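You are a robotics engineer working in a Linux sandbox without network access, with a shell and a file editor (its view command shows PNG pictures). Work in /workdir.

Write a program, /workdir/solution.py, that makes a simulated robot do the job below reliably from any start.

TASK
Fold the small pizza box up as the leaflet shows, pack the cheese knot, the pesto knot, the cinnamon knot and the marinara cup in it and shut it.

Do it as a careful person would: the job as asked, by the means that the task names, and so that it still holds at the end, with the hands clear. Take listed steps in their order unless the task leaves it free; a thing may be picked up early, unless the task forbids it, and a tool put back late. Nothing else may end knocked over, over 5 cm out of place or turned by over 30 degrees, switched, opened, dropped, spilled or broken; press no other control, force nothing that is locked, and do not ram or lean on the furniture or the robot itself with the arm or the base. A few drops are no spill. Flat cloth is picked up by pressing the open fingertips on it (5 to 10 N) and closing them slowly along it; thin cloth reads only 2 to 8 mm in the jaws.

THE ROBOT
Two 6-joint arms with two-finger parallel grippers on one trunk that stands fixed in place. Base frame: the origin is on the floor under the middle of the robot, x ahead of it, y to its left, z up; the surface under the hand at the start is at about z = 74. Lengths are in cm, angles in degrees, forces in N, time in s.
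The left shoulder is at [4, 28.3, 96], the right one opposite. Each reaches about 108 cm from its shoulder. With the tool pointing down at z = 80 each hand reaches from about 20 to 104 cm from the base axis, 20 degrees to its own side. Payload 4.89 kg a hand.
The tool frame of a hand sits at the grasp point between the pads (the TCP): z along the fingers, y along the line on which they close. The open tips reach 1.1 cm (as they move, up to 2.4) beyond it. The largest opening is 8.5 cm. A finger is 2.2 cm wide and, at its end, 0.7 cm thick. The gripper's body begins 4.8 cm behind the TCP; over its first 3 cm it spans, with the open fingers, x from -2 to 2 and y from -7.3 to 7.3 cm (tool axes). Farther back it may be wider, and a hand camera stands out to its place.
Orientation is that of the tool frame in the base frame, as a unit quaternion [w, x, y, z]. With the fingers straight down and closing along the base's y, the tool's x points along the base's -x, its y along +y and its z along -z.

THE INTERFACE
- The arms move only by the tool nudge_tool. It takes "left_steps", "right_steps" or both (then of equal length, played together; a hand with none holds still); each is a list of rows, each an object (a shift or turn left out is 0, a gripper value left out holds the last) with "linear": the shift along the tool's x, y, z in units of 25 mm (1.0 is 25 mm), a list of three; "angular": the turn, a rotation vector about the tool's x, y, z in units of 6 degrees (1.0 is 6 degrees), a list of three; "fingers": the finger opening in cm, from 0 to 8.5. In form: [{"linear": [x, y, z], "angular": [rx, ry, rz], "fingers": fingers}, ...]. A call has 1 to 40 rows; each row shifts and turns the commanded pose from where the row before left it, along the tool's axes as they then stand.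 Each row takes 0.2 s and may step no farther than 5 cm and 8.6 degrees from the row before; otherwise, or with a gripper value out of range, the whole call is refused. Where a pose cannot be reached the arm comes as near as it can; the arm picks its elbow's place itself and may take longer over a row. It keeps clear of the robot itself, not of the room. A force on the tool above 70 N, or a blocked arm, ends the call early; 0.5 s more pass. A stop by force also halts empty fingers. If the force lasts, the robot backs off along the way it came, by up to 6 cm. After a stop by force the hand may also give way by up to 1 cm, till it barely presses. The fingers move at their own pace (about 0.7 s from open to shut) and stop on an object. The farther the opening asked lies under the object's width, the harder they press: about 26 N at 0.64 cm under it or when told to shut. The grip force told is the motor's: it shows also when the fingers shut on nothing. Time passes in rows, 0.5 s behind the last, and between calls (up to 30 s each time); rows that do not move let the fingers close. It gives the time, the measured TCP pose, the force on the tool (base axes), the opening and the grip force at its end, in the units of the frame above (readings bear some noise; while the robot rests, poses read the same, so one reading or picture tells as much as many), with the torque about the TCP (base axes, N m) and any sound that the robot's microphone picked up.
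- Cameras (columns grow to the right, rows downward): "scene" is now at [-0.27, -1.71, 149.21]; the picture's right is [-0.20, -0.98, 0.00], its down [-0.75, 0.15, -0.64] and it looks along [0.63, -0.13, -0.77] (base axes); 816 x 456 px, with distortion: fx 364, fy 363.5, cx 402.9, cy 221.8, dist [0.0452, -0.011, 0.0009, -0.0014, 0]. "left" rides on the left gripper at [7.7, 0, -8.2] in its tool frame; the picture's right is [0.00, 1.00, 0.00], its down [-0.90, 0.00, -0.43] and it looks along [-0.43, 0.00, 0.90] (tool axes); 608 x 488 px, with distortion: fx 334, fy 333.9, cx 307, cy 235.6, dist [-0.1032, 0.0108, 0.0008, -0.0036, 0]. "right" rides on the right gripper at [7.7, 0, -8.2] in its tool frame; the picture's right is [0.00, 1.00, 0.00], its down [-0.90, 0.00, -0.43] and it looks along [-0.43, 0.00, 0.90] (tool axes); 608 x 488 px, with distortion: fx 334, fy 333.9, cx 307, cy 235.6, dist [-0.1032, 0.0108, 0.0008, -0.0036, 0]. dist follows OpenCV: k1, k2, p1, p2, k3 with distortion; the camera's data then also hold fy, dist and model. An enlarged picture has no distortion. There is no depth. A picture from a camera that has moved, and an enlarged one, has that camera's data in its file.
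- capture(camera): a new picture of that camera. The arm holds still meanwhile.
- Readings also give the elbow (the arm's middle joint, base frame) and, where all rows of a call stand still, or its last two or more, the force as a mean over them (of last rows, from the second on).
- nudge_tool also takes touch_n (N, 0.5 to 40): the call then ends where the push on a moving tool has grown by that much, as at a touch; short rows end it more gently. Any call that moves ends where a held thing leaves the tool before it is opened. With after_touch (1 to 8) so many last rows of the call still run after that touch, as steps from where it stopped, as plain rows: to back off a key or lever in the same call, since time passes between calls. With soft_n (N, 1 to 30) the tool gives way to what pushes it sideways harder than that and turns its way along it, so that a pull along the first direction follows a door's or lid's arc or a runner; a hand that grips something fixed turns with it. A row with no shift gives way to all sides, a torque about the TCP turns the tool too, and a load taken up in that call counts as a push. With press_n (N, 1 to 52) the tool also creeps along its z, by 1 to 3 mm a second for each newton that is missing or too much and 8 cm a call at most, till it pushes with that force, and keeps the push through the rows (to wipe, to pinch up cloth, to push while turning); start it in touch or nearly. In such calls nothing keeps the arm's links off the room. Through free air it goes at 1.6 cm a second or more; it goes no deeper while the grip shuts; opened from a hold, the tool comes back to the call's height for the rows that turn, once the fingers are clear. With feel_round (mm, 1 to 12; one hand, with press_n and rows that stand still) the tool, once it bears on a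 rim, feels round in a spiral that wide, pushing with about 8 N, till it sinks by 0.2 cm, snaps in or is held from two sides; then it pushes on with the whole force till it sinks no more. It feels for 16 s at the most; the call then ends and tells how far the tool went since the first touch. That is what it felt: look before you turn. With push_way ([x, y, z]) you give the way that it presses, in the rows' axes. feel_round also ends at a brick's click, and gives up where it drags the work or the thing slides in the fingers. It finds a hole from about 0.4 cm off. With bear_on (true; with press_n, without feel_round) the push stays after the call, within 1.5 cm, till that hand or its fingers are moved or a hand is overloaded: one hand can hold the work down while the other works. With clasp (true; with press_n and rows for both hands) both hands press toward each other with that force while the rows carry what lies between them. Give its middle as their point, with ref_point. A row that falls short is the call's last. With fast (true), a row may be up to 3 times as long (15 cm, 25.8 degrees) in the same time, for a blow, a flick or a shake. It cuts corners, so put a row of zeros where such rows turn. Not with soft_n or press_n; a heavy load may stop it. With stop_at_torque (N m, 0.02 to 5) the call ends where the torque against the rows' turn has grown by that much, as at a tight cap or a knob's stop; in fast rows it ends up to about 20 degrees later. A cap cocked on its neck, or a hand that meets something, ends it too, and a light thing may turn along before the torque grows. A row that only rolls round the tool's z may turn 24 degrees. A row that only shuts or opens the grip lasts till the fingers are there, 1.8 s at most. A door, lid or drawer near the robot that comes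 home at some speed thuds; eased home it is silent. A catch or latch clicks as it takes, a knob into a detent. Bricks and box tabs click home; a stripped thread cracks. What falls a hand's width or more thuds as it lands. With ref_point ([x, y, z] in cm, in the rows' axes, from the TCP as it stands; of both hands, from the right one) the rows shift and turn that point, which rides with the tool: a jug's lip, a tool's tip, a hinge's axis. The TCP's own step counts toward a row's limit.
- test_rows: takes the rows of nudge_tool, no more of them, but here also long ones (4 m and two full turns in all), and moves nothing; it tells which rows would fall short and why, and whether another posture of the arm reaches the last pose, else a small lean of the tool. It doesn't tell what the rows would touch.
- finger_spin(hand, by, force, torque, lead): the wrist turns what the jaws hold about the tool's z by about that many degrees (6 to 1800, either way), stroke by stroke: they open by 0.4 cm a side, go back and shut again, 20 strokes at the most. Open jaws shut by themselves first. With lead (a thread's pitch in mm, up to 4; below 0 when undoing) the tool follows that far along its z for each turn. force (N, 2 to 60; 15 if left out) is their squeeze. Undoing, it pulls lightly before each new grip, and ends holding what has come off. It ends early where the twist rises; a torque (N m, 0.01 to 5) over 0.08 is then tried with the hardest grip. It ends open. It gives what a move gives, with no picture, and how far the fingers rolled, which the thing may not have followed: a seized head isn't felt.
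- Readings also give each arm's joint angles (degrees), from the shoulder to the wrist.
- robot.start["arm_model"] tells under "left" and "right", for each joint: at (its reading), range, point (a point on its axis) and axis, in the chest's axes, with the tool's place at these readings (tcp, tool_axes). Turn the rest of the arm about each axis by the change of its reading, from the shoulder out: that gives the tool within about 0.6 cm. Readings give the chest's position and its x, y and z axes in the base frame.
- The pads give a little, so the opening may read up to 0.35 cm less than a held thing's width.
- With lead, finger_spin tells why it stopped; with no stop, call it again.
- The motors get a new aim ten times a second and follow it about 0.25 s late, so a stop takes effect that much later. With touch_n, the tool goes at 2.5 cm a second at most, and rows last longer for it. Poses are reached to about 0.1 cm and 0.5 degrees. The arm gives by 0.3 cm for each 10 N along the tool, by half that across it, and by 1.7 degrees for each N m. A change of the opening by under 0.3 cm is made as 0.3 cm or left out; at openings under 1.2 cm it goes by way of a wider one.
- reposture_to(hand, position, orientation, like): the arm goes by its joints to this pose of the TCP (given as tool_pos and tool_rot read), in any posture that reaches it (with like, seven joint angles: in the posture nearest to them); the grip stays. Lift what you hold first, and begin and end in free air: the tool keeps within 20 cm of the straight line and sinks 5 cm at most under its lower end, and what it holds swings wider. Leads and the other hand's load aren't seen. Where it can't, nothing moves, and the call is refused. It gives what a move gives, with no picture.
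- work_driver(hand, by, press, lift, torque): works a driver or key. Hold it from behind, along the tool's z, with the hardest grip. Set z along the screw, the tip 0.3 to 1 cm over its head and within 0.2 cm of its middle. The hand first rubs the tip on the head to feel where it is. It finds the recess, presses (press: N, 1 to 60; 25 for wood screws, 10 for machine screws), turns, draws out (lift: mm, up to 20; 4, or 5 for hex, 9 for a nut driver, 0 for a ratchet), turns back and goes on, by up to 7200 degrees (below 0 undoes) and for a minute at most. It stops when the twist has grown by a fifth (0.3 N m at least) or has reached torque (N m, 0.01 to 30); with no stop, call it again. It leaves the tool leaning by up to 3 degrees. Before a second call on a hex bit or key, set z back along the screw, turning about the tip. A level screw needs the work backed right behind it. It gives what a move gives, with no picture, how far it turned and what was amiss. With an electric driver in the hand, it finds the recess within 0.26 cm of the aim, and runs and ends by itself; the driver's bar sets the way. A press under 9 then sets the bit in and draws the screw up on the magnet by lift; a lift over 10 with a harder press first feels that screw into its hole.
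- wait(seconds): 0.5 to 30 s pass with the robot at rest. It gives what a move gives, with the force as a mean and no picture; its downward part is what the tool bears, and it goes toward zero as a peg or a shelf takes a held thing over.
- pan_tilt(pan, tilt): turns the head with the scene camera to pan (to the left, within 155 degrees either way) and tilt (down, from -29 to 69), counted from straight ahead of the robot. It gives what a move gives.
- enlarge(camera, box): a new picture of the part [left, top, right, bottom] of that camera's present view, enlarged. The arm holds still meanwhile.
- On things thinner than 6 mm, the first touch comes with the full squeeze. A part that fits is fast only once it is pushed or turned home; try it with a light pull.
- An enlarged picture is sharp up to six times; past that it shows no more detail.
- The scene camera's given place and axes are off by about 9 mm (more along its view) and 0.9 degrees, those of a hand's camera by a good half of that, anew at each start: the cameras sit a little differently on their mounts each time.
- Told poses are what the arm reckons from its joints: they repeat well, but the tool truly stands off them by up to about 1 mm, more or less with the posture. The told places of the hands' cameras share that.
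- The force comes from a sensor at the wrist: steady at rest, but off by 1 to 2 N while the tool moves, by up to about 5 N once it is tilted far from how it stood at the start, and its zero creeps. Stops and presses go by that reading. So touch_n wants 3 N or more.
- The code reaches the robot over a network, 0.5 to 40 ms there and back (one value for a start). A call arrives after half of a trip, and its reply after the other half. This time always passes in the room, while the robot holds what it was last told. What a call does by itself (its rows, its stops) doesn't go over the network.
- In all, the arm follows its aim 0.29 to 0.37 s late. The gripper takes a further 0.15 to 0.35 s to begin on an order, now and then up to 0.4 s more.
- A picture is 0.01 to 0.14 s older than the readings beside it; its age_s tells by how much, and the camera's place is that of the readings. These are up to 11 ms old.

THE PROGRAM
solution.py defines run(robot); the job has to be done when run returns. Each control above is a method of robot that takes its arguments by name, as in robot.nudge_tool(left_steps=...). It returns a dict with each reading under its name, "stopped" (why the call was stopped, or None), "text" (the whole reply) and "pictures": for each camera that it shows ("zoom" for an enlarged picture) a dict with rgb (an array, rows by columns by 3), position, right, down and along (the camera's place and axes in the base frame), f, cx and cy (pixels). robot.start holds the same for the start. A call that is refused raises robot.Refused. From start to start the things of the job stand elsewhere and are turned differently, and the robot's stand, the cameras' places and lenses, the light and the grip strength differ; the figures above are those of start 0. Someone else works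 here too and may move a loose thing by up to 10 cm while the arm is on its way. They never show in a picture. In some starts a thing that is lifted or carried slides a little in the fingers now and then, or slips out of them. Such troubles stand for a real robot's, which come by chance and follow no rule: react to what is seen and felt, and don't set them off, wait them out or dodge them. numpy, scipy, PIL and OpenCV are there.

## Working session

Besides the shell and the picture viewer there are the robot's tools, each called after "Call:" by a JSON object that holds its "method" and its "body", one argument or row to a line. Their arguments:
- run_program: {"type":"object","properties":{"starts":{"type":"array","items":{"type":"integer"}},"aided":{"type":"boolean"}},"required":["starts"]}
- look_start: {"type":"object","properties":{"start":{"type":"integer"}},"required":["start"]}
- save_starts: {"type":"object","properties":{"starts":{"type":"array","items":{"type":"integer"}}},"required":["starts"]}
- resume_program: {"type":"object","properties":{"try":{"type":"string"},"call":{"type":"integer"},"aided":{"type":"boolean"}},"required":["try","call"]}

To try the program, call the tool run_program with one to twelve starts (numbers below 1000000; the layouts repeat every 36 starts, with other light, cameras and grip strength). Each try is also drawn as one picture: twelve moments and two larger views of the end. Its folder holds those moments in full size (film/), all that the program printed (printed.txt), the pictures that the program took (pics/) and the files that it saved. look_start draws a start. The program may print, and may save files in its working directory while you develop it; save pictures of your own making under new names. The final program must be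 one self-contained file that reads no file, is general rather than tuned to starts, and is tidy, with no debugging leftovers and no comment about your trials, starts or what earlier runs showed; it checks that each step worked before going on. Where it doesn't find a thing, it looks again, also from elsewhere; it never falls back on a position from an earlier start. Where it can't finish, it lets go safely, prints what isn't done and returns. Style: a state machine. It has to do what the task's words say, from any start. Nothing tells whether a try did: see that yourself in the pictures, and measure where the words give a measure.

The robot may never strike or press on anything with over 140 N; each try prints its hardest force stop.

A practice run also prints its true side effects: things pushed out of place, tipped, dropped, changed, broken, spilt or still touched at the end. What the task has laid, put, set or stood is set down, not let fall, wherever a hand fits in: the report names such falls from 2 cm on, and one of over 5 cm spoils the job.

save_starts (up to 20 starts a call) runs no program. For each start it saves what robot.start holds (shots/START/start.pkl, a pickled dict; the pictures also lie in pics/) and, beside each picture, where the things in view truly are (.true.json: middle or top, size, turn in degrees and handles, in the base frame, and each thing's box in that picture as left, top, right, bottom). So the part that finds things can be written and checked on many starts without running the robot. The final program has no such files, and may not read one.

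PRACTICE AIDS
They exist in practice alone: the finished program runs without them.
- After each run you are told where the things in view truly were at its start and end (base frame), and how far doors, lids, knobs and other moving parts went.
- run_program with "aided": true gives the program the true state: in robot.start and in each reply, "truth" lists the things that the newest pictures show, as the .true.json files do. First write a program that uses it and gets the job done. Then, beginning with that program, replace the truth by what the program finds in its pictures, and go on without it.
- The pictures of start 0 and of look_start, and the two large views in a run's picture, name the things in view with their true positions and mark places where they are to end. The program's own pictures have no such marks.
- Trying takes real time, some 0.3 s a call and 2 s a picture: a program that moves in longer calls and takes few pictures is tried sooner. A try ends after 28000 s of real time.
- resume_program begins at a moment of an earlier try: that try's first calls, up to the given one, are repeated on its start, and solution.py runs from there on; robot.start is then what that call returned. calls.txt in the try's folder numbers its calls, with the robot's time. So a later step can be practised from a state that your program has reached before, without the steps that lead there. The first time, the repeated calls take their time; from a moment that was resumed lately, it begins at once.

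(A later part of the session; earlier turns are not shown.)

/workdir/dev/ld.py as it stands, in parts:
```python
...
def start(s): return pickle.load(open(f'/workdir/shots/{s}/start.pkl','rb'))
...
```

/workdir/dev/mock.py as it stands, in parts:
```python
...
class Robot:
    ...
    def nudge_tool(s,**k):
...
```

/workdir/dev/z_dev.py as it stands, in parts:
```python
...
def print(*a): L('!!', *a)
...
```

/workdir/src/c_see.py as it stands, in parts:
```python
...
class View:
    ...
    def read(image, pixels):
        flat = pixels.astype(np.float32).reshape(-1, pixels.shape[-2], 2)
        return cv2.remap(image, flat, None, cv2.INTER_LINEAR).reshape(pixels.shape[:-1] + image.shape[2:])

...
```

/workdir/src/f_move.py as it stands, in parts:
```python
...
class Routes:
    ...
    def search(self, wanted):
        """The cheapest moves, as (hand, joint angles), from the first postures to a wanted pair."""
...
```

```bash
cd /workdir; python3 - <<'EOF'
L=open('runs/047_start16/log.txt').read().split('\n')
on=False;n=0
for l in L:
    if '## TRIAL' in l: n+=1
    if n in (1,2,3,4,21,22,23): print(l[:260])
EOF
```

```text
## TRIAL C cheese knot 0
  [30] t=51.9 l n4 tip [ 23.83 -37.94   0.64] F [ 0.08  0.18 -0.3 ] op 4.92 gf 1.8 stopped in row 4 (left hand): the held thing left the tool; the commanded pose is now the measured one | [  75.9   -4.1 -156. ] 
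  [31] t=52.7 l n1 tip [ 23.84 -37.92   0.67] F [ 0.19 -0.31  0.7 ] op 4.36 gf 0.6 | [  75.9   -4.1 -156. ] 
## HELD 4.36 0.6
  [32] t=54.9 l n8 tip [ 23.86 -37.94   2.17] F [-0.28  0.35 -0.5 ] op 4.36 gf 1.0 | [  75.9   -4.1 -156. ] 
## UP 4.36 1.0
  [33] t=56.3 l n4 tip [ 23.83 -37.92   0.69] F [-0.49 -0.11 -0.8 ] op 4.36 gf 0.7 | [  75.9   -4.1 -156. ] 
  [34] t=58.4 l n4 tip [ 23.83 -37.92   0.69] F [-0.44 -0.24 -0.4 ] op 6.53 gf 0.1 | [  75.9   -4.1 -156. ] 
  [35] t=59.4 l n2 tip [ 23.83 -37.92   0.69] F [-0.35 -0.28 -0.7 ] op 6.53 gf 0.2 | [  75.9   -4.1 -156. ] 
## TRIAL C cheese knot 1
  [36] t=61.6 l n4 tip [ 23.83 -37.93   0.67] F [-0.68  0.2  -0.3 ] op 4.32 gf 0.0 stopped in row 4 (left hand): the held thing left the tool; the commanded pose is now the measured one | [  75.9   -4.1 -156. ] 
  [37] t=62.5 l n1 tip [ 23.84 -37.93   0.68] F [-0.67 -0.03 -0.5 ] op 4.36 gf 0.4 | [  75.9   -4.1 -156. ] 
## HELD 4.36 0.4
  [38] t=64.7 l n8 tip [ 23.85 -37.92   2.15] F [-0.08 -0.18 -1.2 ] op 4.36 gf 0.4 | [  75.9   -4.1 -156. ] 
## UP 4.36 0.4
  [39] t=66.1 l n4 tip [ 23.83 -37.95   0.66] F [-0.58 -0.07 -0.8 ] op 4.36 gf 0.4 | [  75.9   -4.1 -156. ] 
  [40] t=67.9 l n4 tip [ 23.83 -37.95   0.65] F [-0.76  0.01 -0.4 ] op 6.53 gf 0.1 | [  75.9   -4.1 -156. ] 
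  [41] t=69.0 l n2 tip [ 23.83 -37.95   0.66] F [-0.62 -0.16 -0.4 ] op 6.53 gf 0.2 | [  75.9   -4.1 -156. ] 
## TRIAL C cheese knot 2
  [42] t=71.0 l n4 tip [ 23.83 -37.95   0.65] F [-0.62 -0.16 -0.5 ] op 4.36 gf 0.5 | [  75.9   -4.1 -156. ] 
## HELD 4.36 0.5
  [43] t=73.2 l n8 tip [ 23.82 -37.93   2.14] F [-0.62 -0.16 -1.1 ] op 4.36 gf 0.6 | [  75.9   -4.1 -156. ] 
## UP 4.36 0.6
  [44] t=74.6 l n4 tip [ 23.84 -37.97   0.65] F [-0.14  0.17 -0.2 ] op 4.36 gf 1.7 | [  75.9   -4.1 -156. ] 
  [45] t=76.5 l n4 tip [ 23.84 -37.97   0.66] F [-0.26 -0.1   0.1 ] op 6.57 gf 0.0 | [  75.9   -4.1 -156. ] 
  [46] t=78.3 l n6 tip [ 23.86 -37.99  10.65] F [-0.41  0.07 -0.5 ] op 7.03 gf 0.1 | [  75.9   -4.1 -156. ] 
  [48] t=80.0 l n5 tip [ 23.89 -37.93   0.69] F [-0.52 -0.42 -0.3 ] op 7.03 gf 0.1 | [  75.9   -4.1 -156. ] 
## TRIAL C cheese knot 3
  [49] t=81.8 l n4 tip [ 23.8  -37.89   0.69] F [-0.45 -0.02 -0.1 ] op 4.36 gf 0.5 | [  75.9   -4.1 -156. ] 
## HELD 4.36 0.5
  [50] t=84.1 l n8 tip [ 23.83 -37.92   2.13] F [ 0.17  0.14 -0.8 ] op 4.36 gf 0.8 | [  75.9   -4.1 -156. ] 
## UP 4.36 0.8
  [51] t=85.5 l n4 tip [ 23.83 -37.93   0.67] F [-0.12  0.71 -1.1 ] op 4.36 gf 0.3 | [  75.9   -4.1 -156. ] 
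  [52] t=87.3 l n4 tip [ 23.84 -37.93   0.67] F [-0.29  0.57 -0.7 ] op 6.57 gf 0.0 | [  75.9   -4.1 -156. ] 
  [53] t=88.3 l n2 tip [ 23.83 -37.93   0.67] F [-0.33  0.48 -0.6 ] op 6.57 gf 0.0 | [  75.9   -4.1 -156. ] 
## TRIAL B cinnamon knot 0
  [274] t=481.3 r n4 tip [ 15.97 -35.04   0.71] F [-0.78  1.45  0.3 ] op 5.25 gf 0.0 | [  75.9   -4.1 -156. ] 
  [275] t=482.7 r n4 tip [ 15.97 -35.04   0.71] F [-0.64  1.5   0.5 ] op 4.92 gf 0.1 | [  75.9   -4.1 -156. ] 
  [276] t=484.6 r n4 tip [ 15.97 -35.03   0.75] F [-0.73  1.31  0.3 ] op 4.72 gf 5.1 stopped in row 4 (right hand): the held thing left the tool; the commanded pose is now the measured one | [  75.9   -4.1 -156. ] 
  [277] t=485.4 r n1 tip [ 15.97 -35.04   0.75] F [-0.42  1.5   2.2 ] op 4.69 gf 3.0 | [  75.9   -4.1 -156. ] 
## HELD 4.69 3.0
  [278] t=487.6 r n8 tip [ 16.02 -35.05   2.17] F [-0.18  0.08  0.1 ] op 4.69 gf 2.1 | [  75.9   -4.1 -156. ] 
## UP 4.69 2.1
  [279] t=489.0 r n4 tip [ 15.99 -35.05   0.71] F [-1.    0.45  0.7 ] op 4.69 gf 2.9 | [  75.9   -4.1 -156. ] 
  [280] t=490.9 r n4 tip [ 16.01 -35.06   0.62] F [-1.19  0.76 -0.5 ] op 6.57 gf 0.0 | [  75.9   -4.1 -156. ] 
  [281] t=491.9 r n2 tip [ 16.01 -35.06   0.62] F [-0.75  0.77 -0.5 ] op 6.57 gf 0.1 | [  75.9   -4.1 -156. ] 
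## TRIAL B cinnamon knot 1
  [282] t=493.9 r n4 tip [ 16.01 -35.06   0.62] F [-1.11  0.94 -0.6 ] op 5.25 gf 0.1 | [  75.9   -4.1 -156. ] 
  [283] t=495.4 r n4 tip [ 16.01 -35.06   0.62] F [-0.52  0.78 -0.6 ] op 4.95 gf 0.2 | [  75.9   -4.1 -156. ] 
  [284] t=497.2 r n4 tip [ 16.01 -35.07   0.61] F [-0.75  0.77 -0.5 ] op 4.59 gf 0.0 stopped in row 4 (right hand): the held thing left the tool; the commanded pose is now the measured one | [  75.9   -4.1 -156. ] 
  [285] t=498.0 r n1 tip [ 15.93 -35.03   0.73] F [-0.4   1.06 -0.7 ] op 4.65 gf 0.0 | [  75.9   -4.1 -156. ] 
## HELD 4.65 0.0
  [286] t=500.2 r n8 tip [ 15.93 -35.05   2.2 ] F [-0.36  0.16  0.  ] op 4.65 gf 0.1 | [  75.9   -4.1 -156. ] 
## UP 4.65 0.1
  [287] t=501.7 r n4 tip [ 15.93 -35.05   0.7 ] F [-0.46  1.41 -0.8 ] op 4.65 gf 0.1 | [  75.9   -4.1 -156. ] 
  [288] t=503.5 r n4 tip [ 15.93 -35.05   0.7 ] F [-0.63  1.27 -0.5 ] op 6.53 gf 0.1 | [  75.9   -4.1 -156. ] 
  [289] t=504.5 r n2 tip [ 15.93 -35.05   0.7 ] F [-0.37  1.37 -0.7 ] op 6.53 gf 0.1 | [  75.9   -4.1 -156. ] 
## TRIAL B cinnamon knot 2
  [290] t=506.4 r n4 tip [ 15.93 -35.05   0.7 ] F [-0.45  1.19 -0.7 ] op 5.25 gf 0.0 | [  75.9   -4.1 -156. ] 
  [291] t=507.8 r n4 tip [ 15.93 -35.05   0.7 ] F [-0.4   1.06 -0.5 ] op 4.92 gf 0.1 | [  75.9   -4.1 -156. ] 
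  [292] t=509.2 r n4 tip [ 15.93 -35.05   0.71] F [-0.65  1.72 -0.9 ] op 4.65 gf 0.1 | [  75.9   -4.1 -156. ] 
## HELD 4.65 0.1
  [293] t=511.4 r n8 tip [ 15.97 -35.03   2.14] F [ 0.25  0.55 -0.8 ] op 4.65 gf 0.1 | [  75.9   -4.1 -156. ] 
## UP 4.65 0.1
  [294] t=512.9 r n4 tip [ 15.94 -35.04   0.71] F [-0.09  0.04 -0.3 ] op 4.65 gf 0.1 | [  75.9   -4.1 -156. ] 
  [295] t=514.9 r n4 tip [ 15.94 -35.04   0.71] F [-0.55  0.25 -0.5 ] op 6.53 gf 0.0 | [  75.9   -4.1 -156. ] 
  [296] t=516.7 r n6 tip [ 15.97 -35.02  10.68] F [-0.12  0.71 -0.2 ] op 7.0 gf 0.0 | [  75.9   -4.1 -156. ] 
  [298] t=518.4 r n5 tip [ 15.92 -34.92   0.66] F [-1.44  1.19 -0.5 ] op 7.0 gf 0.0 | [  75.9   -4.1 -156. ] 
```

```bash
cd /workdir; ls runs/047_start16 runs/047_start16/* | head -40; cat runs/047_start16/printed.txt | tail -20; sed -n 1,60p runs/047_start16/calls.txt | cut -c1-250
```

```text
runs/047_start16/calls.txt
runs/047_start16/film.png
runs/047_start16/log.txt
runs/047_start16/looks.pkl
runs/047_start16/printed.txt
runs/047_start16/solution.py

runs/047_start16:
calls.txt
film
film.png
log.txt
looks.pkl
pics
printed.txt
solution.py

runs/047_start16/film:
00_0s.png
01_26s.png
02_62s.png
03_84s.png
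04_108s.png
05_152s.png
06_192s.png
07_267s.png
08_332s.png
09_411s.png
10_566s.png
11_602s.png

runs/047_start16/pics:
000_left.json
000_left.png
000_right.json
000_right.png
000_scene.json
000_scene.png
002_left.json
002_left.png
1 1.9 s nudge_tool
2 1.9 s capture
3 3.4 s nudge_tool
4 3.4 s capture
5 5.5 s nudge_tool
6 5.5 s capture
7 7.4 s nudge_tool
8 7.4 s capture
9 10.2 s nudge_tool
10 10.3 s capture
11 12.1 s nudge_tool
12 15.4 s nudge_tool
13 15.4 s capture
14 17.3 s nudge_tool
15 25.5 s nudge_tool
16 25.5 s capture
17 28.6 s nudge_tool
18 31.6 s nudge_tool
19 31.6 s capture
20 35.3 s nudge_tool
21 35.3 s capture
22 38.2 s nudge_tool
23 38.2 s capture
24 43.7 s nudge_tool
25 43.7 s capture
26 46.4 s nudge_tool
27 47.6 s nudge_tool
28 47.6 s capture
29 49.3 s nudge_tool
30 51.9 s nudge_tool
31 52.7 s nudge_tool
32 54.9 s nudge_tool
33 56.3 s nudge_tool
34 58.4 s nudge_tool
35 59.4 s nudge_tool
36 61.6 s nudge_tool
37 62.5 s nudge_tool
38 64.7 s nudge_tool
39 66.1 s nudge_tool
40 67.9 s nudge_tool
41 69.0 s nudge_tool
42 71.0 s nudge_tool
43 73.2 s nudge_tool
44 74.6 s nudge_tool
45 76.5 s nudge_tool
46 78.3 s nudge_tool
47 78.3 s capture
48 80.0 s nudge_tool
49 81.8 s nudge_tool
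50 84.1 s nudge_tool
51 85.5 s nudge_tool
52 87.3 s nudge_tool
53 88.3 s nudge_tool
54 90.2 s nudge_tool
55 92.4 s nudge_tool
56 93.8 s nudge_tool
57 95.8 s nudge_tool
58 96.9 s nudge_tool
59 98.9 s nudge_tool
60 101.1 s nudge_tool
```

```bash
cd /workdir; python3 - <<'EOF'
L=open('runs/047_start5/log.txt').read().split('\n')
on=False;n=0
for l in L:
    if '## TRIAL' in l: n+=1
    if n in (1,3,7): print(l[:200].replace('; the commanded pose is now the measured one',''))
EOF
cat shots/16/*/*.true.json 2>/dev/null | head -0; ls shots | head -50
```

```text
## TRIAL A cheese knot 0
  [30] t=52.9 l n5 tip [  4.16 -37.11   0.71] F [0.27 0.17 0.1 ] op 5.24 gf 0.0 | [ 78.  -23.2 166. ] 
  [31] t=54.9 l n5 tip [  4.16 -37.11   0.71] F [ 0.46 -0.2  -0.2 ] op 5.04 gf 0.1 | [ 78.  -23.2 166. ] 
  [32] t=56.5 l n5 tip [  4.16 -37.1    0.71] F [ 0.49  0.12 -0.1 ] op 4.96 gf 0.0 | [ 78.  -23.2 166. ] 
  [33] t=58.1 l n5 tip [  4.16 -37.1    0.71] F [ 0.41 -0.   -0.1 ] op 4.77 gf 0.1 | [ 78.  -23.2 166. ] 
  [34] t=59.7 l n5 tip [  4.16 -37.1    0.73] F [0.17 0.15 0.  ] op 4.6 gf 0.8 | [ 78.  -23.2 166. ] 
  [35] t=61.2 l n5 tip [  4.16 -37.1    0.73] F [ 0.34 -0.12  0.1 ] op 4.56 gf 0.6 stopped in row 4 (left hand): the held thing left the tool | [ 78.  -23.2
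  [36] t=62.0 l n1 tip [  4.14 -36.99   0.74] F [ 0.39  0.1  -0.2 ] op 4.52 gf 0.9 | [ 78.  -23.2 166. ] 
  [37] t=63.9 l n5 tip [  4.14 -36.98   0.74] F [ 0.34 -0.12  1.8 ] op 3.76 gf 14.1 stopped in row 5 (left hand): the held thing left the tool | [ 78.  -23.
  [38] t=64.7 l n1 tip [  4.14 -36.98   0.7 ] F [ 0.24 -0.15  0.1 ] op 4.41 gf 1.4 | [ 78.  -23.2 166. ] 
  [39] t=66.7 l n5 tip [  4.14 -36.98   0.71] F [ 0.34 -0.12  1.2 ] op 4.2 gf 2.6 | [ 78.  -23.2 166. ] 
## HELD 4.2 2.6
  [40] t=68.9 l n8 tip [  4.16 -36.97   2.13] F [ 0.32 -0.03 -0.7 ] op 4.2 gf 2.9 | [ 78.  -23.2 166. ] 
## UP 4.2 2.9
  [41] t=70.3 l n4 tip [  4.16 -36.96   0.7 ] F [ 0.65 -0.15  0.8 ] op 4.2 gf 2.5 | [ 78.  -23.2 166. ] 
  [42] t=72.1 l n4 tip [  4.16 -36.96   0.69] F [0.34 0.29 0.6 ] op 6.55 gf 0.1 | [ 78.  -23.2 166. ] 
  [43] t=73.1 l n2 tip [  4.16 -36.96   0.7 ] F [0.1  0.02 0.5 ] op 6.55 gf 0.1 | [ 78.  -23.2 166. ] 
## TRIAL A cheese knot 2
  [56] t=96.5 l n5 tip [  4.17 -36.99   0.65] F [ 0.29 -0.34  0.5 ] op 5.21 gf 0.1 | [ 78.  -23.2 166. ] 
  [57] t=98.1 l n5 tip [  4.17 -36.99   0.65] F [ 0.32 -0.03  0.4 ] op 5.11 gf 0.0 | [ 78.  -23.2 166. ] 
  [58] t=99.7 l n5 tip [  4.17 -36.98   0.65] F [-0.15 -0.24  0.4 ] op 4.88 gf 0.0 | [ 78.  -23.2 166. ] 
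  [59] t=101.3 l n5 tip [  4.17 -36.99   0.65] F [ 0.19 -0.36  0.6 ] op 4.81 gf 0.1 | [ 78.  -23.2 166. ] 
  [60] t=103.3 l n5 tip [  4.17 -36.98   0.65] F [ 0.36 -0.22  0.1 ] op 4.64 gf 0.1 | [ 78.  -23.2 166. ] 
  [61] t=105.1 l n5 tip [  4.17 -36.98   0.72] F [0.49 0.12 2.9 ] op 3.91 gf 12.9 | [ 78.  -23.2 166. ] 
## HELD 3.91 12.9
  [62] t=105.9 l n8 tip [  4.19 -36.95   2.07] F [ 0.44 -0.1  -0.2 ] op 4.48 gf 0.0 stopped in row 3 (left hand): the held thing left the tool | [ 78.  -23.
  [63] t=107.5 l n5 tip [  4.18 -36.96   2.19] F [ 0.17  0.15 -0.2 ] op 4.48 gf 0.1 | [ 78.  -23.2 166. ] 
## UP 4.48 0.1
  [64] t=108.9 l n4 tip [  4.11 -37.01   0.73] F [0.19 0.05 2.4 ] op 4.52 gf 1.2 | [ 78.  -23.2 166. ] 
  [65] t=110.9 l n4 tip [  4.11 -37.01   0.72] F [ 0.32 -0.03  0.5 ] op 6.52 gf 0.0 | [ 78.  -23.2 166. ] 
  [66] t=112.7 l n6 tip [  4.15 -37.02  10.64] F [0.51 0.02 0.  ] op 6.99 gf 0.0 | [ 78.  -23.2 166. ] 
  [68] t=114.4 l n5 tip [  4.16 -37.     0.69] F [0.19 0.05 0.3 ] op 6.99 gf 0.0 | [ 78.  -23.2 166. ] 
## TRIAL A cheese knot 6
  [111] t=191.9 l n5 tip [  4.18 -36.84   0.66] F [0.85 0.31 0.2 ] op 5.24 gf 0.1 | [ 78.  -23.2 166. ] 
  [112] t=193.5 l n5 tip [  4.18 -36.84   0.66] F [ 0.97  0.24 -0.2 ] op 5.04 gf 0.0 | [ 78.  -23.2 166. ] 
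  [113] t=195.7 l n5 tip [  4.18 -36.84   0.66] F [0.95 0.34 0.1 ] op 4.88 gf 0.1 | [ 78.  -23.2 166. ] 
  [114] t=197.3 l n5 tip [  4.18 -36.84   0.66] F [ 0.82 -0.   -0.1 ] op 4.81 gf 0.1 | [ 78.  -23.2 166. ] 
  [115] t=198.9 l n5 tip [  4.18 -36.84   0.66] F [0.95 0.34 0.1 ] op 4.6 gf 0.1 | [ 78.  -23.2 166. ] 
  [116] t=200.5 l n5 tip [  4.18 -36.84   0.66] F [ 1.04  0.36 -0.1 ] op 4.52 gf 0.2 | [ 78.  -23.2 166. ] 
  [117] t=202.5 l n5 tip [  4.19 -36.85   0.68] F [0.63 0.36 0.8 ] op 4.35 gf 1.2 | [ 78.  -23.2 166. ] 
  [118] t=204.4 l n5 tip [  4.2  -36.85   0.61] F [0.7  0.48 0.  ] op 4.35 gf 3.8 stopped in row 5 (left hand): the held thing left the tool | [ 78.  -23.2 
  [119] t=205.8 l n1 tip [  4.21 -36.85   0.68] F [1.19 0.19 0.5 ] op 4.28 gf 1.2 stopped in row 1 (left hand): the held thing left the tool | [ 78.  -23.2 
  [120] t=206.6 l n1 tip [  4.21 -36.85   0.67] F [ 0.85  0.31 -0.3 ] op 4.24 gf 0.7 | [ 78.  -23.2 166. ] 
  [121] t=209.0 l n5 tip [  4.21 -36.84   0.73] F [0.49 0.53 0.2 ] op 3.76 gf 21.6 | [ 78.  -23.2 166. ] 
## HELD 3.76 21.6
  [122] t=209.9 l n8 tip [  4.23 -36.85   2.17] F [ 0.8  0.1 -0.7] op 5.0 gf 0.0 stopped in row 3 (left hand): the held thing left the tool | [ 78.  -23.2 1
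  [123] t=211.5 l n5 tip [  4.22 -36.85   2.2 ] F [0.27 0.99 0.7 ] op 4.08 gf 2.9 | [ 78.  -23.2 166. ] 
## UP 4.08 2.9
  [124] t=212.9 l n4 tip [  4.09 -36.78   1.72] F [ 3.6   2.54 18.  ] op 4.31 gf 7.7 | [ 78.  -23.2 166. ] 
  [125] t=215.9 l n4 tip [  4.08 -36.82   1.87] F [0.97 0.24 0.  ] op 6.48 gf 0.1 | [ 78.  -23.2 166. ] 
  [126] t=216.9 l n2 tip [  4.08 -36.82   1.86] F [ 0.27  0.17 -0.2 ] op 6.48 gf 0.1 | [ 78.  -23.2 166. ] 
0
1
10
11
12
13
14
15
16
17
18
19
2
20
21
22
23
24
25
26
27
28
29
3
30
31
32
33
34
35
4
5
6
7
8
9
```

```bash
cd /workdir; ls shots/16 shots/16/pics; python3 - <<'EOF'
import json,glob
for f in glob.glob('shots/16/pics/*scene.true.json'):
    for t in json.load(open(f)) if isinstance(json.load(open(f)),list) else json.load(open(f))['things']:
        if 'knot' in t['name'] or 'cup' in t['name']: print(t)
EOF
python3 - <<'EOF'
import re
for s in (16,18):
    L=open(f'/workdir/runs/047_start{s}/log.txt').read().split('\n')
    cur=''
    for l in L:
        if '## TRIAL' in l: cur=l
        m=re.search(r'F \[(.*?)\] op (\S+) gf (\S+)',l)
        if m:
            F=list(map(float,m[1].split()))
            if max(map(abs,F))>4 or float(m[3])>4.5: print(s,cur,l[:170])
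EOF
```

```text
shots/16:
pics
start.pkl

shots/16/pics:
000_left.json
000_left.png
000_left.true.json
000_right.json
000_right.png
000_right.true.json
000_scene.json
000_scene.png
000_scene.true.json
{'name': 'cheese knot', 'centre': [38.5, 21.2, 75.7], 'size': [4.8, 4.6, 2.7], 'yaw': -86.0, 'tilt': 0, 'foot_top_z': [74.4, 77.1], 'box': [328, 269, 347, 286]}
{'name': 'pesto knot', 'centre': [39.0, 12.8, 75.7], 'size': [4.8, 4.6, 2.7], 'yaw': -36.0, 'tilt': 0, 'foot_top_z': [74.4, 77.1], 'box': [360, 268, 378, 286]}
{'name': 'cinnamon knot', 'centre': [46.9, 21.7, 75.7], 'size': [4.8, 4.6, 2.7], 'yaw': 14.0, 'tilt': 0, 'foot_top_z': [74.4, 77.1], 'box': [334, 243, 351, 258]}
{'name': 'marinara cup', 'centre': [47.4, 13.3, 75.7], 'size': [5.2, 5.2, 2.7], 'yaw': -86.0, 'tilt': 0, 'foot_top_z': [74.4, 77.1], 'box': [363, 241, 382, 259]}
16 ## TRIAL A pesto knot 6   [209] t=364.4 r n5 tip [ 27.37 -30.     0.72] F [-0.75  0.77 -0.2 ] op 3.43 gf 4.7 stopped in row 4 (right hand): the held thing left the tool; the commanded pose is no
16 ## TRIAL B cinnamon knot 0   [276] t=484.6 r n4 tip [ 15.97 -35.03   0.75] F [-0.73  1.31  0.3 ] op 4.72 gf 5.1 stopped in row 4 (right hand): the held thing left the tool; the commanded pose is no
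```

View /workdir/runs/047_start16/film.png

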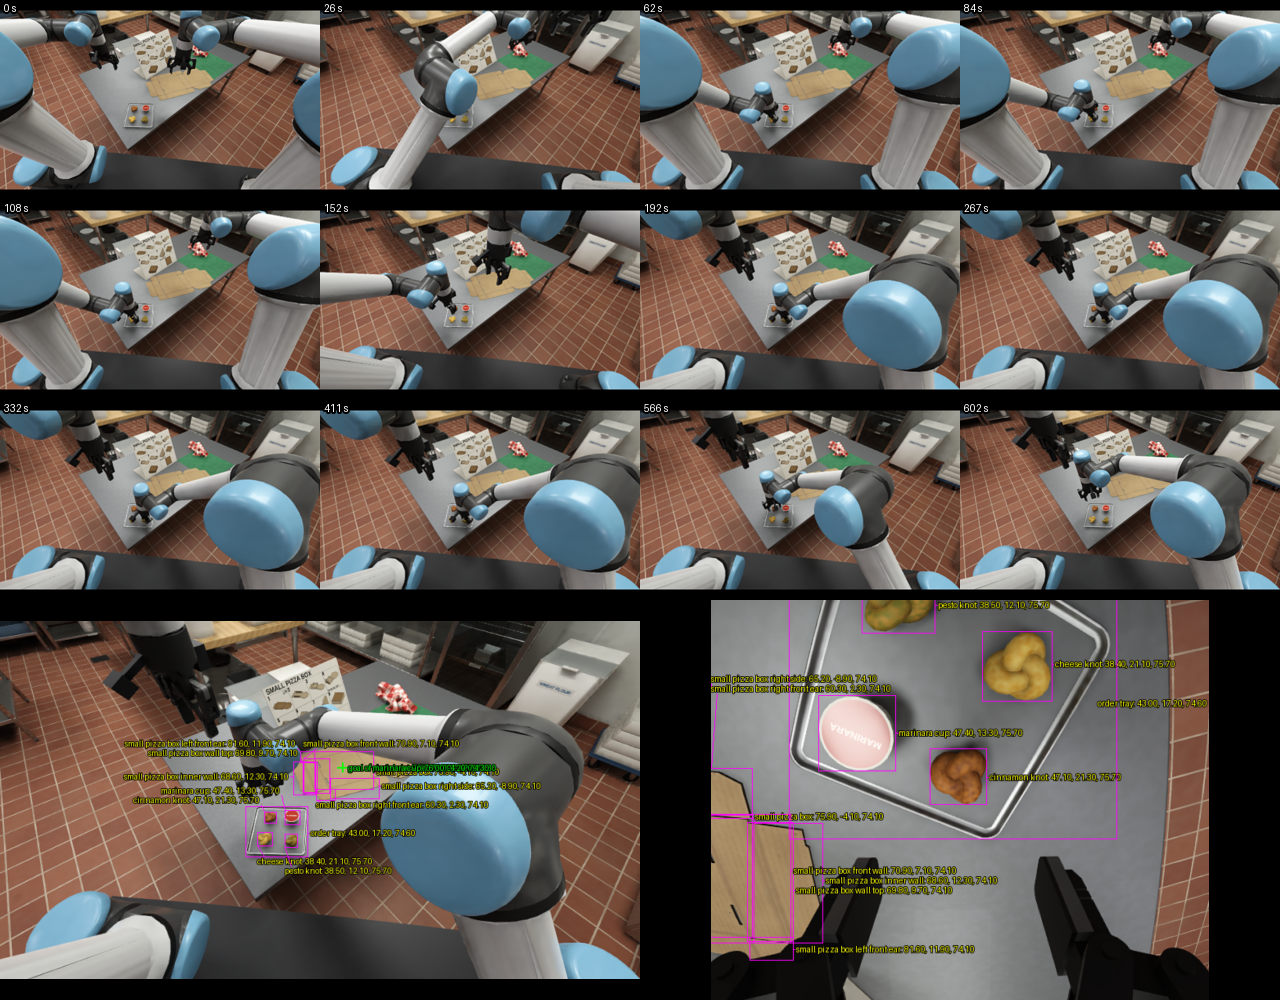

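```bash
cd /workdir; cat > solution.py <<'EOF'
import time
def run(robot):
    f = open('log.txt', 'w')
    def L(*a): f.write(' '.join(map(str, a)) + '\n'); f.flush()
    h = 'left'
    r = robot.test_rows(left_steps=[{'linear': [0, 0, 0.01]}]); L(r.keys(), r['text'][:300])
    def sample(n, dt=0.06):
        out = []
        for k in range(n):
            r = robot.capture(camera='left') if 'left_opening' not in probe else robot.test_rows(left_steps=[{'linear': [0, 0, 0.01]}])
            out.append(f"{r.get('clock')}:{r[h+'_opening']}/{r[h+'_grasp_force']}"); time.sleep(dt)
        L('   ', ' '.join(out))
    probe = r
    s = [1]
    def order(op):
        s[0] *= -1
        r = robot.nudge_tool(left_steps=[{'linear': [0.004 * s[0], 0, 0], 'fingers': op}])
        L('order', op, r['clock'], r[h + '_opening'], r[h + '_grasp_force'], r['stopped'])
    for rep in range(4):
        order(4.3); sample(18)
        order(6.5); robot.wait(seconds=1)
    for rep in range(3):
        order(4.6); robot.wait(seconds=1)
        order(4.3); sample(14)
        order(6.5); robot.wait(seconds=1)
    order(4.3); robot.wait(seconds=1); order(4.0); sample(20); order(3.7); sample(25)
    order(6.5); robot.wait(seconds=1)
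EOF
```

```text
(no output)
```

Call:
{"method": "resume_program", "body": {
  "try": "047_start16",
  "call": 29,
  "aided": true
}}

```text
start 16: the program crashed; ended at 52 s after 3 calls; force stops 0; side effects: cheese knot is still touched; picture: runs/048_start16/film.png
truly, at the start (base frame, cm): small pizza box middle [75.9, -4.1, 74.1], turned -156.0 degrees; cheese knot middle [38.5, 21.2, 75.7], turned -86.0 degrees; small pizza box inside top [76.0, -4.2, 74.3], turned -156.0 degrees; pesto knot middle [39.0, 12.8, 75.7], turned -36.0 degrees; cinnamon knot middle [46.9, 21.7, 75.7], turned 14.0 degrees; marinara cup middle [47.4, 13.3, 75.7], turned -86.0 degrees; small pizza box right side middle [65.2, -8.9, 74.1], turned to 0.0 degrees (shut 90.0, open 0.0); small pizza box right front ear middle [60.3, 2.3, 74.1], turned to -0.0 degrees (shut 90.0, open 0.0); small pizza box right back ear middle [70.2, -20.0, 74.1], turned to 0.0 degrees (shut 90.0, open 0.0); small pizza box front wall middle [70.9, 7.1, 74.1], turned to -0.0 degrees (shut 90.0, open 0.0); small pizza box wall top middle [69.8, 9.7, 74.1], turned to -0.0 degrees (shut 90.0, open 0.0); order tray middle [43.0, 17.2, 74.6], turned -86.0 degrees; small pizza box inner wall middle [68.6, 12.3, 74.1], turned to 0.0 degrees (shut 90.0, open 0.0); small pizza box back wall middle [80.9, -15.2, 74.1], turned to -0.0 degrees (shut 90.0, open 0.0); small pizza box right lid wing middle [76.1, -30.6, 74.1], turned to 0.0 degrees (shut 90.0, open 0.0); small pizza box left side middle [86.6, 0.7, 74.1], turned to 0.0 degrees (shut 90.0, open 0.0)
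truly, at the end (base frame, cm): small pizza box middle [75.9, -4.1, 74.1], turned -156.0 degrees; cheese knot middle [38.5, 21.1, 75.7], turned -85.0 degrees; small pizza box inside top [76.0, -4.2, 74.3], turned -156.0 degrees; pesto knot middle [39.0, 12.8, 75.7], turned -36.0 degrees; cinnamon knot middle [46.9, 21.7, 75.7], turned 14.0 degrees; marinara cup middle [47.4, 13.3, 75.7], turned -86.0 degrees; order tray middle [43.0, 17.2, 74.6], turned -86.0 degrees; small pizza box right front ear middle [60.3, 2.3, 74.1], turned to -0.0 degrees (shut 90.0, open 0.0); small pizza box inner wall middle [68.6, 12.3, 74.1], turned to 0.0 degrees (shut 90.0, open 0.0); small pizza box back wall middle [80.9, -15.2, 74.1], turned to -0.0 degrees (shut 90.0, open 0.0); small pizza box lid middle [85.7, -25.9, 74.1], turned to 0.0 degrees (shut 90.0, open 0.0); small pizza box right back ear middle [70.2, -20.0, 74.1], turned to 0.0 degrees (shut 90.0, open 0.0); small pizza box wall top middle [69.8, 9.7, 74.1], turned to -0.0 degrees (shut 90.0, open 0.0); small pizza box right lid wing middle [76.1, -30.6, 74.1], turned to 0.0 degrees (shut 90.0, open 0.0); small pizza box front wall middle [70.9, 7.1, 74.1], turned to -0.0 degrees (shut 90.0, open 0.0); small pizza box left back ear middle [91.6, -10.4, 74.1], turned to 0.0 degrees (shut 90.0, open 0.0)
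truly, parts that move: small pizza box right side turns from 90 (shut) to 0 (open) degrees: 0 at the start, 0 to 0 on the way, 0 at the end; small pizza box right front ear turns from 90 (shut) to 0 (open) degrees: -0 at the start, -0 to -0 on the way, -0 at the end; small pizza box right back ear turns from 90 (shut) to 0 (open) degrees: 0 at the start, 0 to 0 on the way, 0 at the end; small pizza box front wall turns from 90 (shut) to 0 (open) degrees: -0 at the start, -0 to -0 on the way, -0 at the end; small pizza box wall top turns from 90 (shut) to 0 (open) degrees: -0 at the start, -0 to -0 on the way, -0 at the end; small pizza box inner wall turns from 90 (shut) to 0 (open) degrees: 0 at the start, 0 to 0 on the way, 0 at the end; small pizza box back wall turns from 90 (shut) to 0 (open) degrees: -0 at the start, -0 to -0 on the way, -0 at the end; small pizza box right lid wing turns from 90 (shut) to 0 (open) degrees: 0 at the start, 0 to 0 on the way, 0 at the end
Traceback (most recent call last):
  File "solution.py", line 20, in run
    order(4.3); sample(18)
                ~~~~~~^^^^
  File "solution.py", line 11, in sample
    out.append(f"{r.get('clock')}:{r[h+'_opening']}/{r[h+'_grasp_force']}"); time.sleep(dt)
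                                   ~^^^^^^^^^^^^^^
KeyError: 'left_opening'
```

```bash
cd /workdir; cat runs/048_start16/log.txt; cat runs/047_start16/pics/028_left.json | head -c 900
```

```text
dict_keys(['stopped', 'text', 'every row is in reach', 'truth', 'pictures']) every row is in reach
order 4.3 51.9 5.31 0.1 stopped in row 1 (left hand): the held thing left the tool; the commanded pose is now the measured onecat: runs/047_start16/pics/028_left.json: No such file or directory
```

```bash
cd /workdir; cat dev/grips.py; python3 dev/grips.py 046 | cut -c1-260; python3 - <<'EOF'
import json,glob
for s in range(0,36,3):
  for f in glob.glob(f'/workdir/shots/{s}/pics/*scene.true.json'):
    d=json.load(open(f)); d=d if isinstance(d,list) else d['things']
    print(s,[t['size'] for t in d if 'knot' in t['name'] or 'cup' in t['name']])
EOF
```

```text
import sys,glob,re,os
for d in sorted(sum([glob.glob('/workdir/runs/'+a) or glob.glob('/workdir/runs/'+a+'*') for a in sys.argv[1:]],[])):
    cur=None
    for l in open(d+'/log.txt'):
        if l.startswith('=='):
            if cur: print(os.path.basename(d)[4:],*cur)
            m=re.search(r'pack (\w+)',l); cur=[m[1][:4]] if m else None
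        elif cur is not None:
            m=re.search(r'tip \[(.*?)\].* op (\S+) gf (\S+)',l)
            if m and float(m[3])>0.35: cur.append(f"{m[2]}:{m[3]}"+('L' if 'left the tool' in l else '')+('^' if float(m[1].split()[2])>1.5 else ''))
start1 chee 4.71:1.0 4.64:0.6 4.52:0.9 4.41:1.2 4.24:2.2 4.2:2.2 4.05:3.9 4.01:3.4^ 4.01:3.4^ 4.01:3.6^ 4.01:4.4^ 4.01:3.1^ 4.01:3.4
start1 pest 4.64:0.6 4.56:0.4 4.35:0.8 4.24:1.4 4.12:2.0 3.95:3.2 3.95:2.9^ 3.95:3.0^ 3.95:2.7^ 3.95:2.9^ 3.95:3.4^ 3.95:3.3
start1 cinn 0.0:16.8^ 4.77:0.5 4.52:17.6L 4.71:2.5 4.71:2.1^ 4.71:2.1^ 4.71:2.5^ 4.71:2.5^ 4.71:1.9^ 4.71:2.0
start1 mari 5.07:1.5 5.07:3.7 5.07:3.4^ 5.07:4.2^ 5.07:4.5^ 5.07:4.1^ 5.07:3.5^ 5.07:4.9
start10 chee 0.0:15.8^ 4.64:0.4 4.48:0.6 4.35:1.7 4.24:2.5 4.24:2.1^ 4.24:2.2^ 4.24:2.5^ 4.24:2.4^ 4.24:2.2
start10 pest 4.64:0.6 4.51:1.2 4.35:1.1 4.24:1.7 4.13:3.1 4.08:2.4^ 4.08:2.7^ 4.08:3.1^ 4.08:2.6^ 4.13:2.9
start10 cinn 4.67:1.0 4.64:2.3 4.64:1.7^ 4.64:2.1^ 4.64:2.6^ 4.64:3.1^ 4.64:3.0
start10 mari
start10 mari
start10 mari 5.24:0.5 5.13:1.3 5.13:17.7 5.13:18.1^ 5.13:17.7^ 5.13:17.2^ 5.13:18.1^ 5.13:18.0
start11 chee 4.63:1.0 4.52:0.8 4.47:2.1L 4.32:0.6 4.24:1.8 4.24:5.9L 4.11:1.4 3.95:3.5 3.95:3.5^ 3.95:3.6^ 3.95:3.5^ 3.95:3.0^ 3.95:3.9^ 3.95:3.4
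start11 pest 4.76:0.4 3.93:11.7L 4.37:1.2 4.24:1.6 4.11:2.7 4.11:2.4^ 4.11:2.5^ 4.11:3.0^ 4.11:2.8^ 4.11:2.1^ 4.11:2.6
start11 cinn 4.73:1.0 4.6:4.5 4.6:4.8^ 4.6:4.3^ 4.6:5.1^ 4.6:4.5^ 4.6:5.0
start11 mari 5.15:2.4 5.15:2.4^ 5.15:2.1^ 5.15:2.3^ 5.15:2.0^ 5.15:2.2
start14 chee 0.0:28.3^ 4.52:0.7 4.39:2.7 4.39:1.5^ 4.39:2.5^ 4.39:2.2^ 4.39:1.8^ 4.39:1.7
start14 pest 4.55:1.2 4.36:1.6 4.19:2.1L 4.19:1.9 4.09:2.7 4.09:2.1^ 4.09:2.9^ 4.09:2.8^ 4.09:3.5^ 4.09:2.7
start14 cinn 4.75:0.6 4.72:0.9 4.61:6.1 4.61:4.7^ 4.61:5.2^ 4.61:5.2^ 4.61:5.4^ 4.61:5.3
start14 mari
start14 mari
start14 mari 5.11:1.3 5.11:20.5 5.11:20.2^ 5.11:20.1^ 5.11:20.0^ 5.11:20.3^ 5.11:19.9
start15 chee 0.0:18.2^ 4.65:0.5 4.52:1.4L 4.52:0.9 4.39:1.3 4.29:2.6 4.29:1.9^ 4.29:1.9^ 4.29:1.8^ 4.29:1.5^ 4.29:1.6^ 4.29:2.0
start15 pest 4.52:0.8 4.39:1.6 4.22:2.7 4.22:2.6^ 4.22:2.5^ 4.22:2.7^ 4.22:2.7^ 4.22:2.2^ 4.22:2.4
start15 cinn 4.59:0.5 4.59:1.8 4.52:4.9 4.52:4.8^ 4.52:4.8^ 4.52:4.8^ 4.52:5.1^ 4.52:4.6
start15 mari 5.15:2.1 5.15:17.6 5.15:17.0^ 5.15:16.9^ 5.15:16.9^ 5.15:17.8^ 5.15:17.3
start16 chee 0.0:36.3^ 4.65:0.9 4.49:1.1L 4.49:1.1 4.36:1.3 4.19:2.7 4.19:2.1^ 4.19:1.9^ 4.19:1.9^ 4.19:1.9^ 4.19:2.1^ 4.19:2.4^ 4.19:2.2
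start16 pest 4.59:0.9 4.49:0.7 4.32:0.8 4.16:0.8 4.03:1.1 3.89:1.6 3.6:3.1L 3.6:3.2 3.6:3.0^ 3.6:3.1^ 3.6:2.7^ 3.6:3.4^ 3.6:3.3^ 3.6:2.8^ 3.6:2.8
start16 cinn 4.75:0.7 4.69:3.2 4.69:2.9^ 4.69:2.9^ 4.69:3.5^ 4.69:3.2^ 4.69:3.1^ 4.69:3.1
start16 mari 5.12:0.5 5.12:17.3 5.12:17.1^ 5.12:16.9^ 5.12:17.0^ 5.12:17.2^ 5.12:17.5^ 5.12:16.4
start18 chee 0.0:24.2^ 4.6:1.3 4.52:1.1 4.37:1.9 4.22:1.3 4.26:7.2L 4.03:1.8 3.91:1.0L 3.88:0.5 3.76:1.2 3.65:1.5 3.53:3.2 3.53:2.9^ 3.53:3.0^ 3.53:2.5^ 3.53:2.3^ 3.53:3.0^ 3.53:2.9
start18 pest 4.33:1.2 4.37:1.0 4.22:1.8 4.07:1.7 3.95:2.6 3.95:2.2^ 3.95:2.5^ 3.95:1.9^ 3.95:2.6^ 3.95:1.6^ 3.95:2.5
start18 cinn 4.64:2.3 4.64:1.9^ 4.64:1.3^ 4.64:1.5^ 4.64:1.2^ 4.64:1.2^ 4.64:1.9
start18 mari 5.17:1.9 5.17:19.3 5.17:18.9^ 5.17:19.3^ 5.17:19.5^ 5.17:19.5^ 5.17:19.6^ 5.17:19.5
start5 chee 4.67:0.4 4.48:1.5 4.35:1.5 4.28:2.9 4.28:2.8^ 4.28:2.5^ 4.28:2.5^ 4.28:2.4^ 4.28:2.6
start5 pest 4.6:0.6 3.95:16.8L 4.52:1.0 4.35:1.8 4.28:2.2 4.12:4.4 4.12:3.7^ 4.12:3.4^ 4.12:3.2^ 4.12:3.7^ 4.12:3.7
start5 cinn 4.64:1.0 4.6:2.8 4.6:2.4^ 4.6:2.6^ 4.6:2.9^ 4.6:2.4^ 4.6:2.6^ 4.6:2.3
start6 chee 4.63:0.4 4.49:0.8 4.37:1.1 4.28:2.4L 4.32:5.1 4.15:1.4^ 4.15:0.9^ 4.15:0.8^ 4.15:1.2^ 4.15:1.5^ 4.15:1.4
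start6 pest 4.75:0.6 4.51:0.6 4.37:1.6 4.24:1.9 4.88:1.2L 3.76:17.6
start6 pest 4.37:0.5 4.2:0.6 4.08:1.4 3.96:2.3 3.96:2.5^ 3.96:2.4^ 3.96:2.0^ 3.96:2.4^ 3.96:1.8^ 3.96:2.2
start6 cinn 4.75:0.7 4.63:1.0 4.6:2.6 4.6:2.8^ 4.6:2.5^ 4.6:2.0^ 4.6:2.5^ 4.6:2.6^ 4.6:3.0
start6 mari 5.12:1.4 5.12:18.5 5.12:18.6^ 5.12:19.4^ 5.12:18.3^ 5.12:18.5^ 5.12:18.9
start9 chee 0.0:32.3^ 4.51:1.5L 4.51:1.6 4.37:2.1 4.28:2.4 4.28:2.5^ 4.28:2.5^ 4.28:2.9^ 4.28:2.1^ 4.28:3.0^ 4.28:3.3
start9 pest 4.49:0.5L 4.37:1.3 4.2:2.4 4.2:2.2^ 4.2:2.2^ 4.2:1.6^ 4.2:2.7^ 4.2:2.0^ 4.2:2.7
start9 cinn 4.75:1.2 4.72:1.9L 4.68:2.3 4.68:1.8^ 4.68:2.2^ 4.68:2.1^ 4.68:2.1^ 4.68:1.9
start9 mari 5.12:1.8 5.12:17.4 5.12:16.5^ 5.12:16.7^ 5.12:17.0^ 5.12:16.5^ 5.12:16.9
0 [[4.8, 4.6, 2.7], [4.8, 4.6, 2.7], [4.8, 4.6, 2.7], [5.2, 5.2, 2.7]]
3 [[4.8, 4.6, 2.7], [4.8, 4.6, 2.7], [4.8, 4.6, 2.7], [5.2, 5.2, 2.7]]
6 [[4.8, 4.6, 2.7], [4.8, 4.6, 2.7], [4.8, 4.6, 2.7], [5.2, 5.2, 2.7]]
9 [[4.8, 4.6, 2.7], [4.8, 4.6, 2.7], [4.8, 4.6, 2.7], [5.2, 5.2, 2.7]]
12 [[4.8, 4.6, 2.7], [4.8, 4.6, 2.7], [4.8, 4.6, 2.7], [5.2, 5.2, 2.7]]
15 [[4.8, 4.6, 2.7], [4.8, 4.6, 2.7], [4.8, 4.6, 2.7], [5.2, 5.2, 2.7]]
18 [[4.8, 4.6, 2.7], [4.8, 4.6, 2.7], [4.8, 4.6, 2.7], [5.2, 5.2, 2.7]]
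21 [[4.8, 4.6, 2.7], [4.8, 4.6, 2.7], [4.8, 4.6, 2.7], [5.2, 5.2, 2.7]]
24 [[4.8, 4.6, 2.7], [4.8, 4.6, 2.7], [4.8, 4.6, 2.7], [5.2, 5.2, 2.7]]
27 [[4.8, 4.6, 2.7], [4.8, 4.6, 2.7], [4.8, 4.6, 2.7], [5.2, 5.2, 2.7]]
30 [[4.8, 4.6, 2.7], [4.8, 4.6, 2.7], [4.8, 4.6, 2.7], [5.2, 5.2, 2.7]]
33 [[4.8, 4.6, 2.7], [4.8, 4.6, 2.7], [4.8, 4.6, 2.7], [5.2, 5.2, 2.7]]
```

```bash
cd /workdir; cat > solution.py <<'EOF'
import time, numpy as np
def run(robot):
    f = open('log.txt', 'w')
    def L(*a): f.write(' '.join(map(str, a)) + '\n'); f.flush()
    h = 'left'; S = dict(t=robot.start['clock']); rng = np.random.default_rng(1)
    def do(rows, **k):
        r = robot.nudge_tool(left_steps=rows, **k); dt = r['clock'] - S['t']; S['t'] = r['clock']
        return f"{dt:.1f}s {r[h+'_opening']}/{r[h+'_grasp_force']} z{r[h+'_tool_pos'][2]} F{r[h+'_force'][2]}" + (' L' if 'left the tool' in (r['stopped'] or '') else ' STOP' if r['stopped'] else '')
    def dz(d, n=1): return [{'linear': [0, 0, -d / n / 2.5]}] * n
    def knot():
        for t in robot.capture(camera='left')['truth']:
            if t['name'] == 'cheese knot': return t['centre'], t['yaw'], t['size']
    def lift():
        a = do(dz(2, 2) + [{}] * 3); k = knot(); b = do(dz(-2, 4)); L('    lift', a, k, b)
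    L(knot())
    for op in (4.5, 4.4, 4.3, 4.2):
        do(dz(3, 1)); do([{'fingers': op}])
        L('wedge', op, [do(dz(-0.5, 2) + [{}] * 2) for k in range(6)]); lift()
        do([{'fingers': 5.6}])
    for op in (4.7, 4.6, 4.55, 4.5, 4.45, 4.4):
        out = []
        for rep in range(14):
            time.sleep(rng.uniform(0, 0.1))
            out.append(do([{'fingers': op}] + [{}] * 2))
            if rep in (0, 13): lift()
            do([{'fingers': 5.6}])
        L('close', op, [o.split(' z')[0] + ' L' * o.endswith(' L') for o in out])
EOF
```

```text
(no output)
```

Call:
{"method": "resume_program", "body": {
  "try": "047_start16",
  "call": 29,
  "aided": true
}}

```text
start 16: the program ran to its end; ended at 392 s after 253 calls; force stops 0; side effects: none; picture: runs/049_start16/film.png
truly, at the start (base frame, cm): small pizza box middle [75.9, -4.1, 74.1], turned -156.0 degrees; cheese knot middle [38.5, 21.2, 75.7], turned -86.0 degrees; small pizza box inside top [76.0, -4.2, 74.3], turned -156.0 degrees; pesto knot middle [39.0, 12.8, 75.7], turned -36.0 degrees; cinnamon knot middle [46.9, 21.7, 75.7], turned 14.0 degrees; marinara cup middle [47.4, 13.3, 75.7], turned -86.0 degrees; small pizza box right side middle [65.2, -8.9, 74.1], turned to 0.0 degrees (shut 90.0, open 0.0); small pizza box right front ear middle [60.3, 2.3, 74.1], turned to -0.0 degrees (shut 90.0, open 0.0); small pizza box right back ear middle [70.2, -20.0, 74.1], turned to 0.0 degrees (shut 90.0, open 0.0); small pizza box front wall middle [70.9, 7.1, 74.1], turned to -0.0 degrees (shut 90.0, open 0.0); small pizza box wall top middle [69.8, 9.7, 74.1], turned to -0.0 degrees (shut 90.0, open 0.0); order tray middle [43.0, 17.2, 74.6], turned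 -86.0 degrees; small pizza box inner wall middle [68.6, 12.3, 74.1], turned to 0.0 degrees (shut 90.0, open 0.0); small pizza box back wall middle [80.9, -15.2, 74.1], turned to -0.0 degrees (shut 90.0, open 0.0); small pizza box right lid wing middle [76.1, -30.6, 74.1], turned to 0.0 degrees (shut 90.0, open 0.0); small pizza box left side middle [86.6, 0.7, 74.1], turned to 0.0 degrees (shut 90.0, open 0.0)
truly, at the end (base frame, cm): small pizza box middle [75.9, -4.1, 74.1], turned -156.0 degrees; cheese knot middle [38.4, 21.2, 75.7], turned -77.0 degrees; small pizza box inside top [76.0, -4.2, 74.3], turned -156.0 degrees; pesto knot middle [39.1, 12.8, 75.7], turned -36.0 degrees; cinnamon knot middle [46.9, 21.7, 75.7], turned 14.0 degrees; marinara cup middle [47.4, 13.3, 75.7], turned -86.0 degrees; order tray middle [43.0, 17.2, 74.6], turned -86.0 degrees; small pizza box right front ear middle [60.3, 2.3, 74.1], turned to -0.0 degrees (shut 90.0, open 0.0); small pizza box inner wall middle [68.6, 12.3, 74.1], turned to 0.0 degrees (shut 90.0, open 0.0); small pizza box back wall middle [80.9, -15.2, 74.1], turned to -0.0 degrees (shut 90.0, open 0.0); small pizza box lid middle [85.7, -25.9, 74.1], turned to 0.0 degrees (shut 90.0, open 0.0); small pizza box right back ear middle [70.2, -20.0, 74.1], turned to 0.0 degrees (shut 90.0, open 0.0); small pizza box wall top middle [69.8, 9.7, 74.1], turned to -0.0 degrees (shut 90.0, open 0.0); small pizza box right lid wing middle [76.1, -30.6, 74.1], turned to 0.0 degrees (shut 90.0, open 0.0); small pizza box front wall middle [70.9, 7.1, 74.1], turned to -0.0 degrees (shut 90.0, open 0.0); small pizza box left back ear middle [91.6, -10.4, 74.1], turned to 0.0 degrees (shut 90.0, open 0.0)
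truly, parts that move: small pizza box right side turns from 90 (shut) to 0 (open) degrees: 0 at the start, 0 to 0 on the way, 0 at the end; small pizza box right front ear turns from 90 (shut) to 0 (open) degrees: -0 at the start, -0 to -0 on the way, -0 at the end; small pizza box right back ear turns from 90 (shut) to 0 (open) degrees: 0 at the start, 0 to 0 on the way, 0 at the end; small pizza box front wall turns from 90 (shut) to 0 (open) degrees: -0 at the start, -0 to -0 on the way, -0 at the end; small pizza box wall top turns from 90 (shut) to 0 (open) degrees: -0 at the start, -0 to -0 on the way, -0 at the end; small pizza box inner wall turns from 90 (shut) to 0 (open) degrees: 0 at the start, 0 to 0 on the way, 0 at the end; small pizza box back wall turns from 90 (shut) to 0 (open) degrees: -0 at the start, -0 to -0 on the way, -0 at the end; small pizza box right lid wing turns from 90 (shut) to 0 (open) degrees: 0 at the start, 0 to 0 on the way, 0 at the end
```

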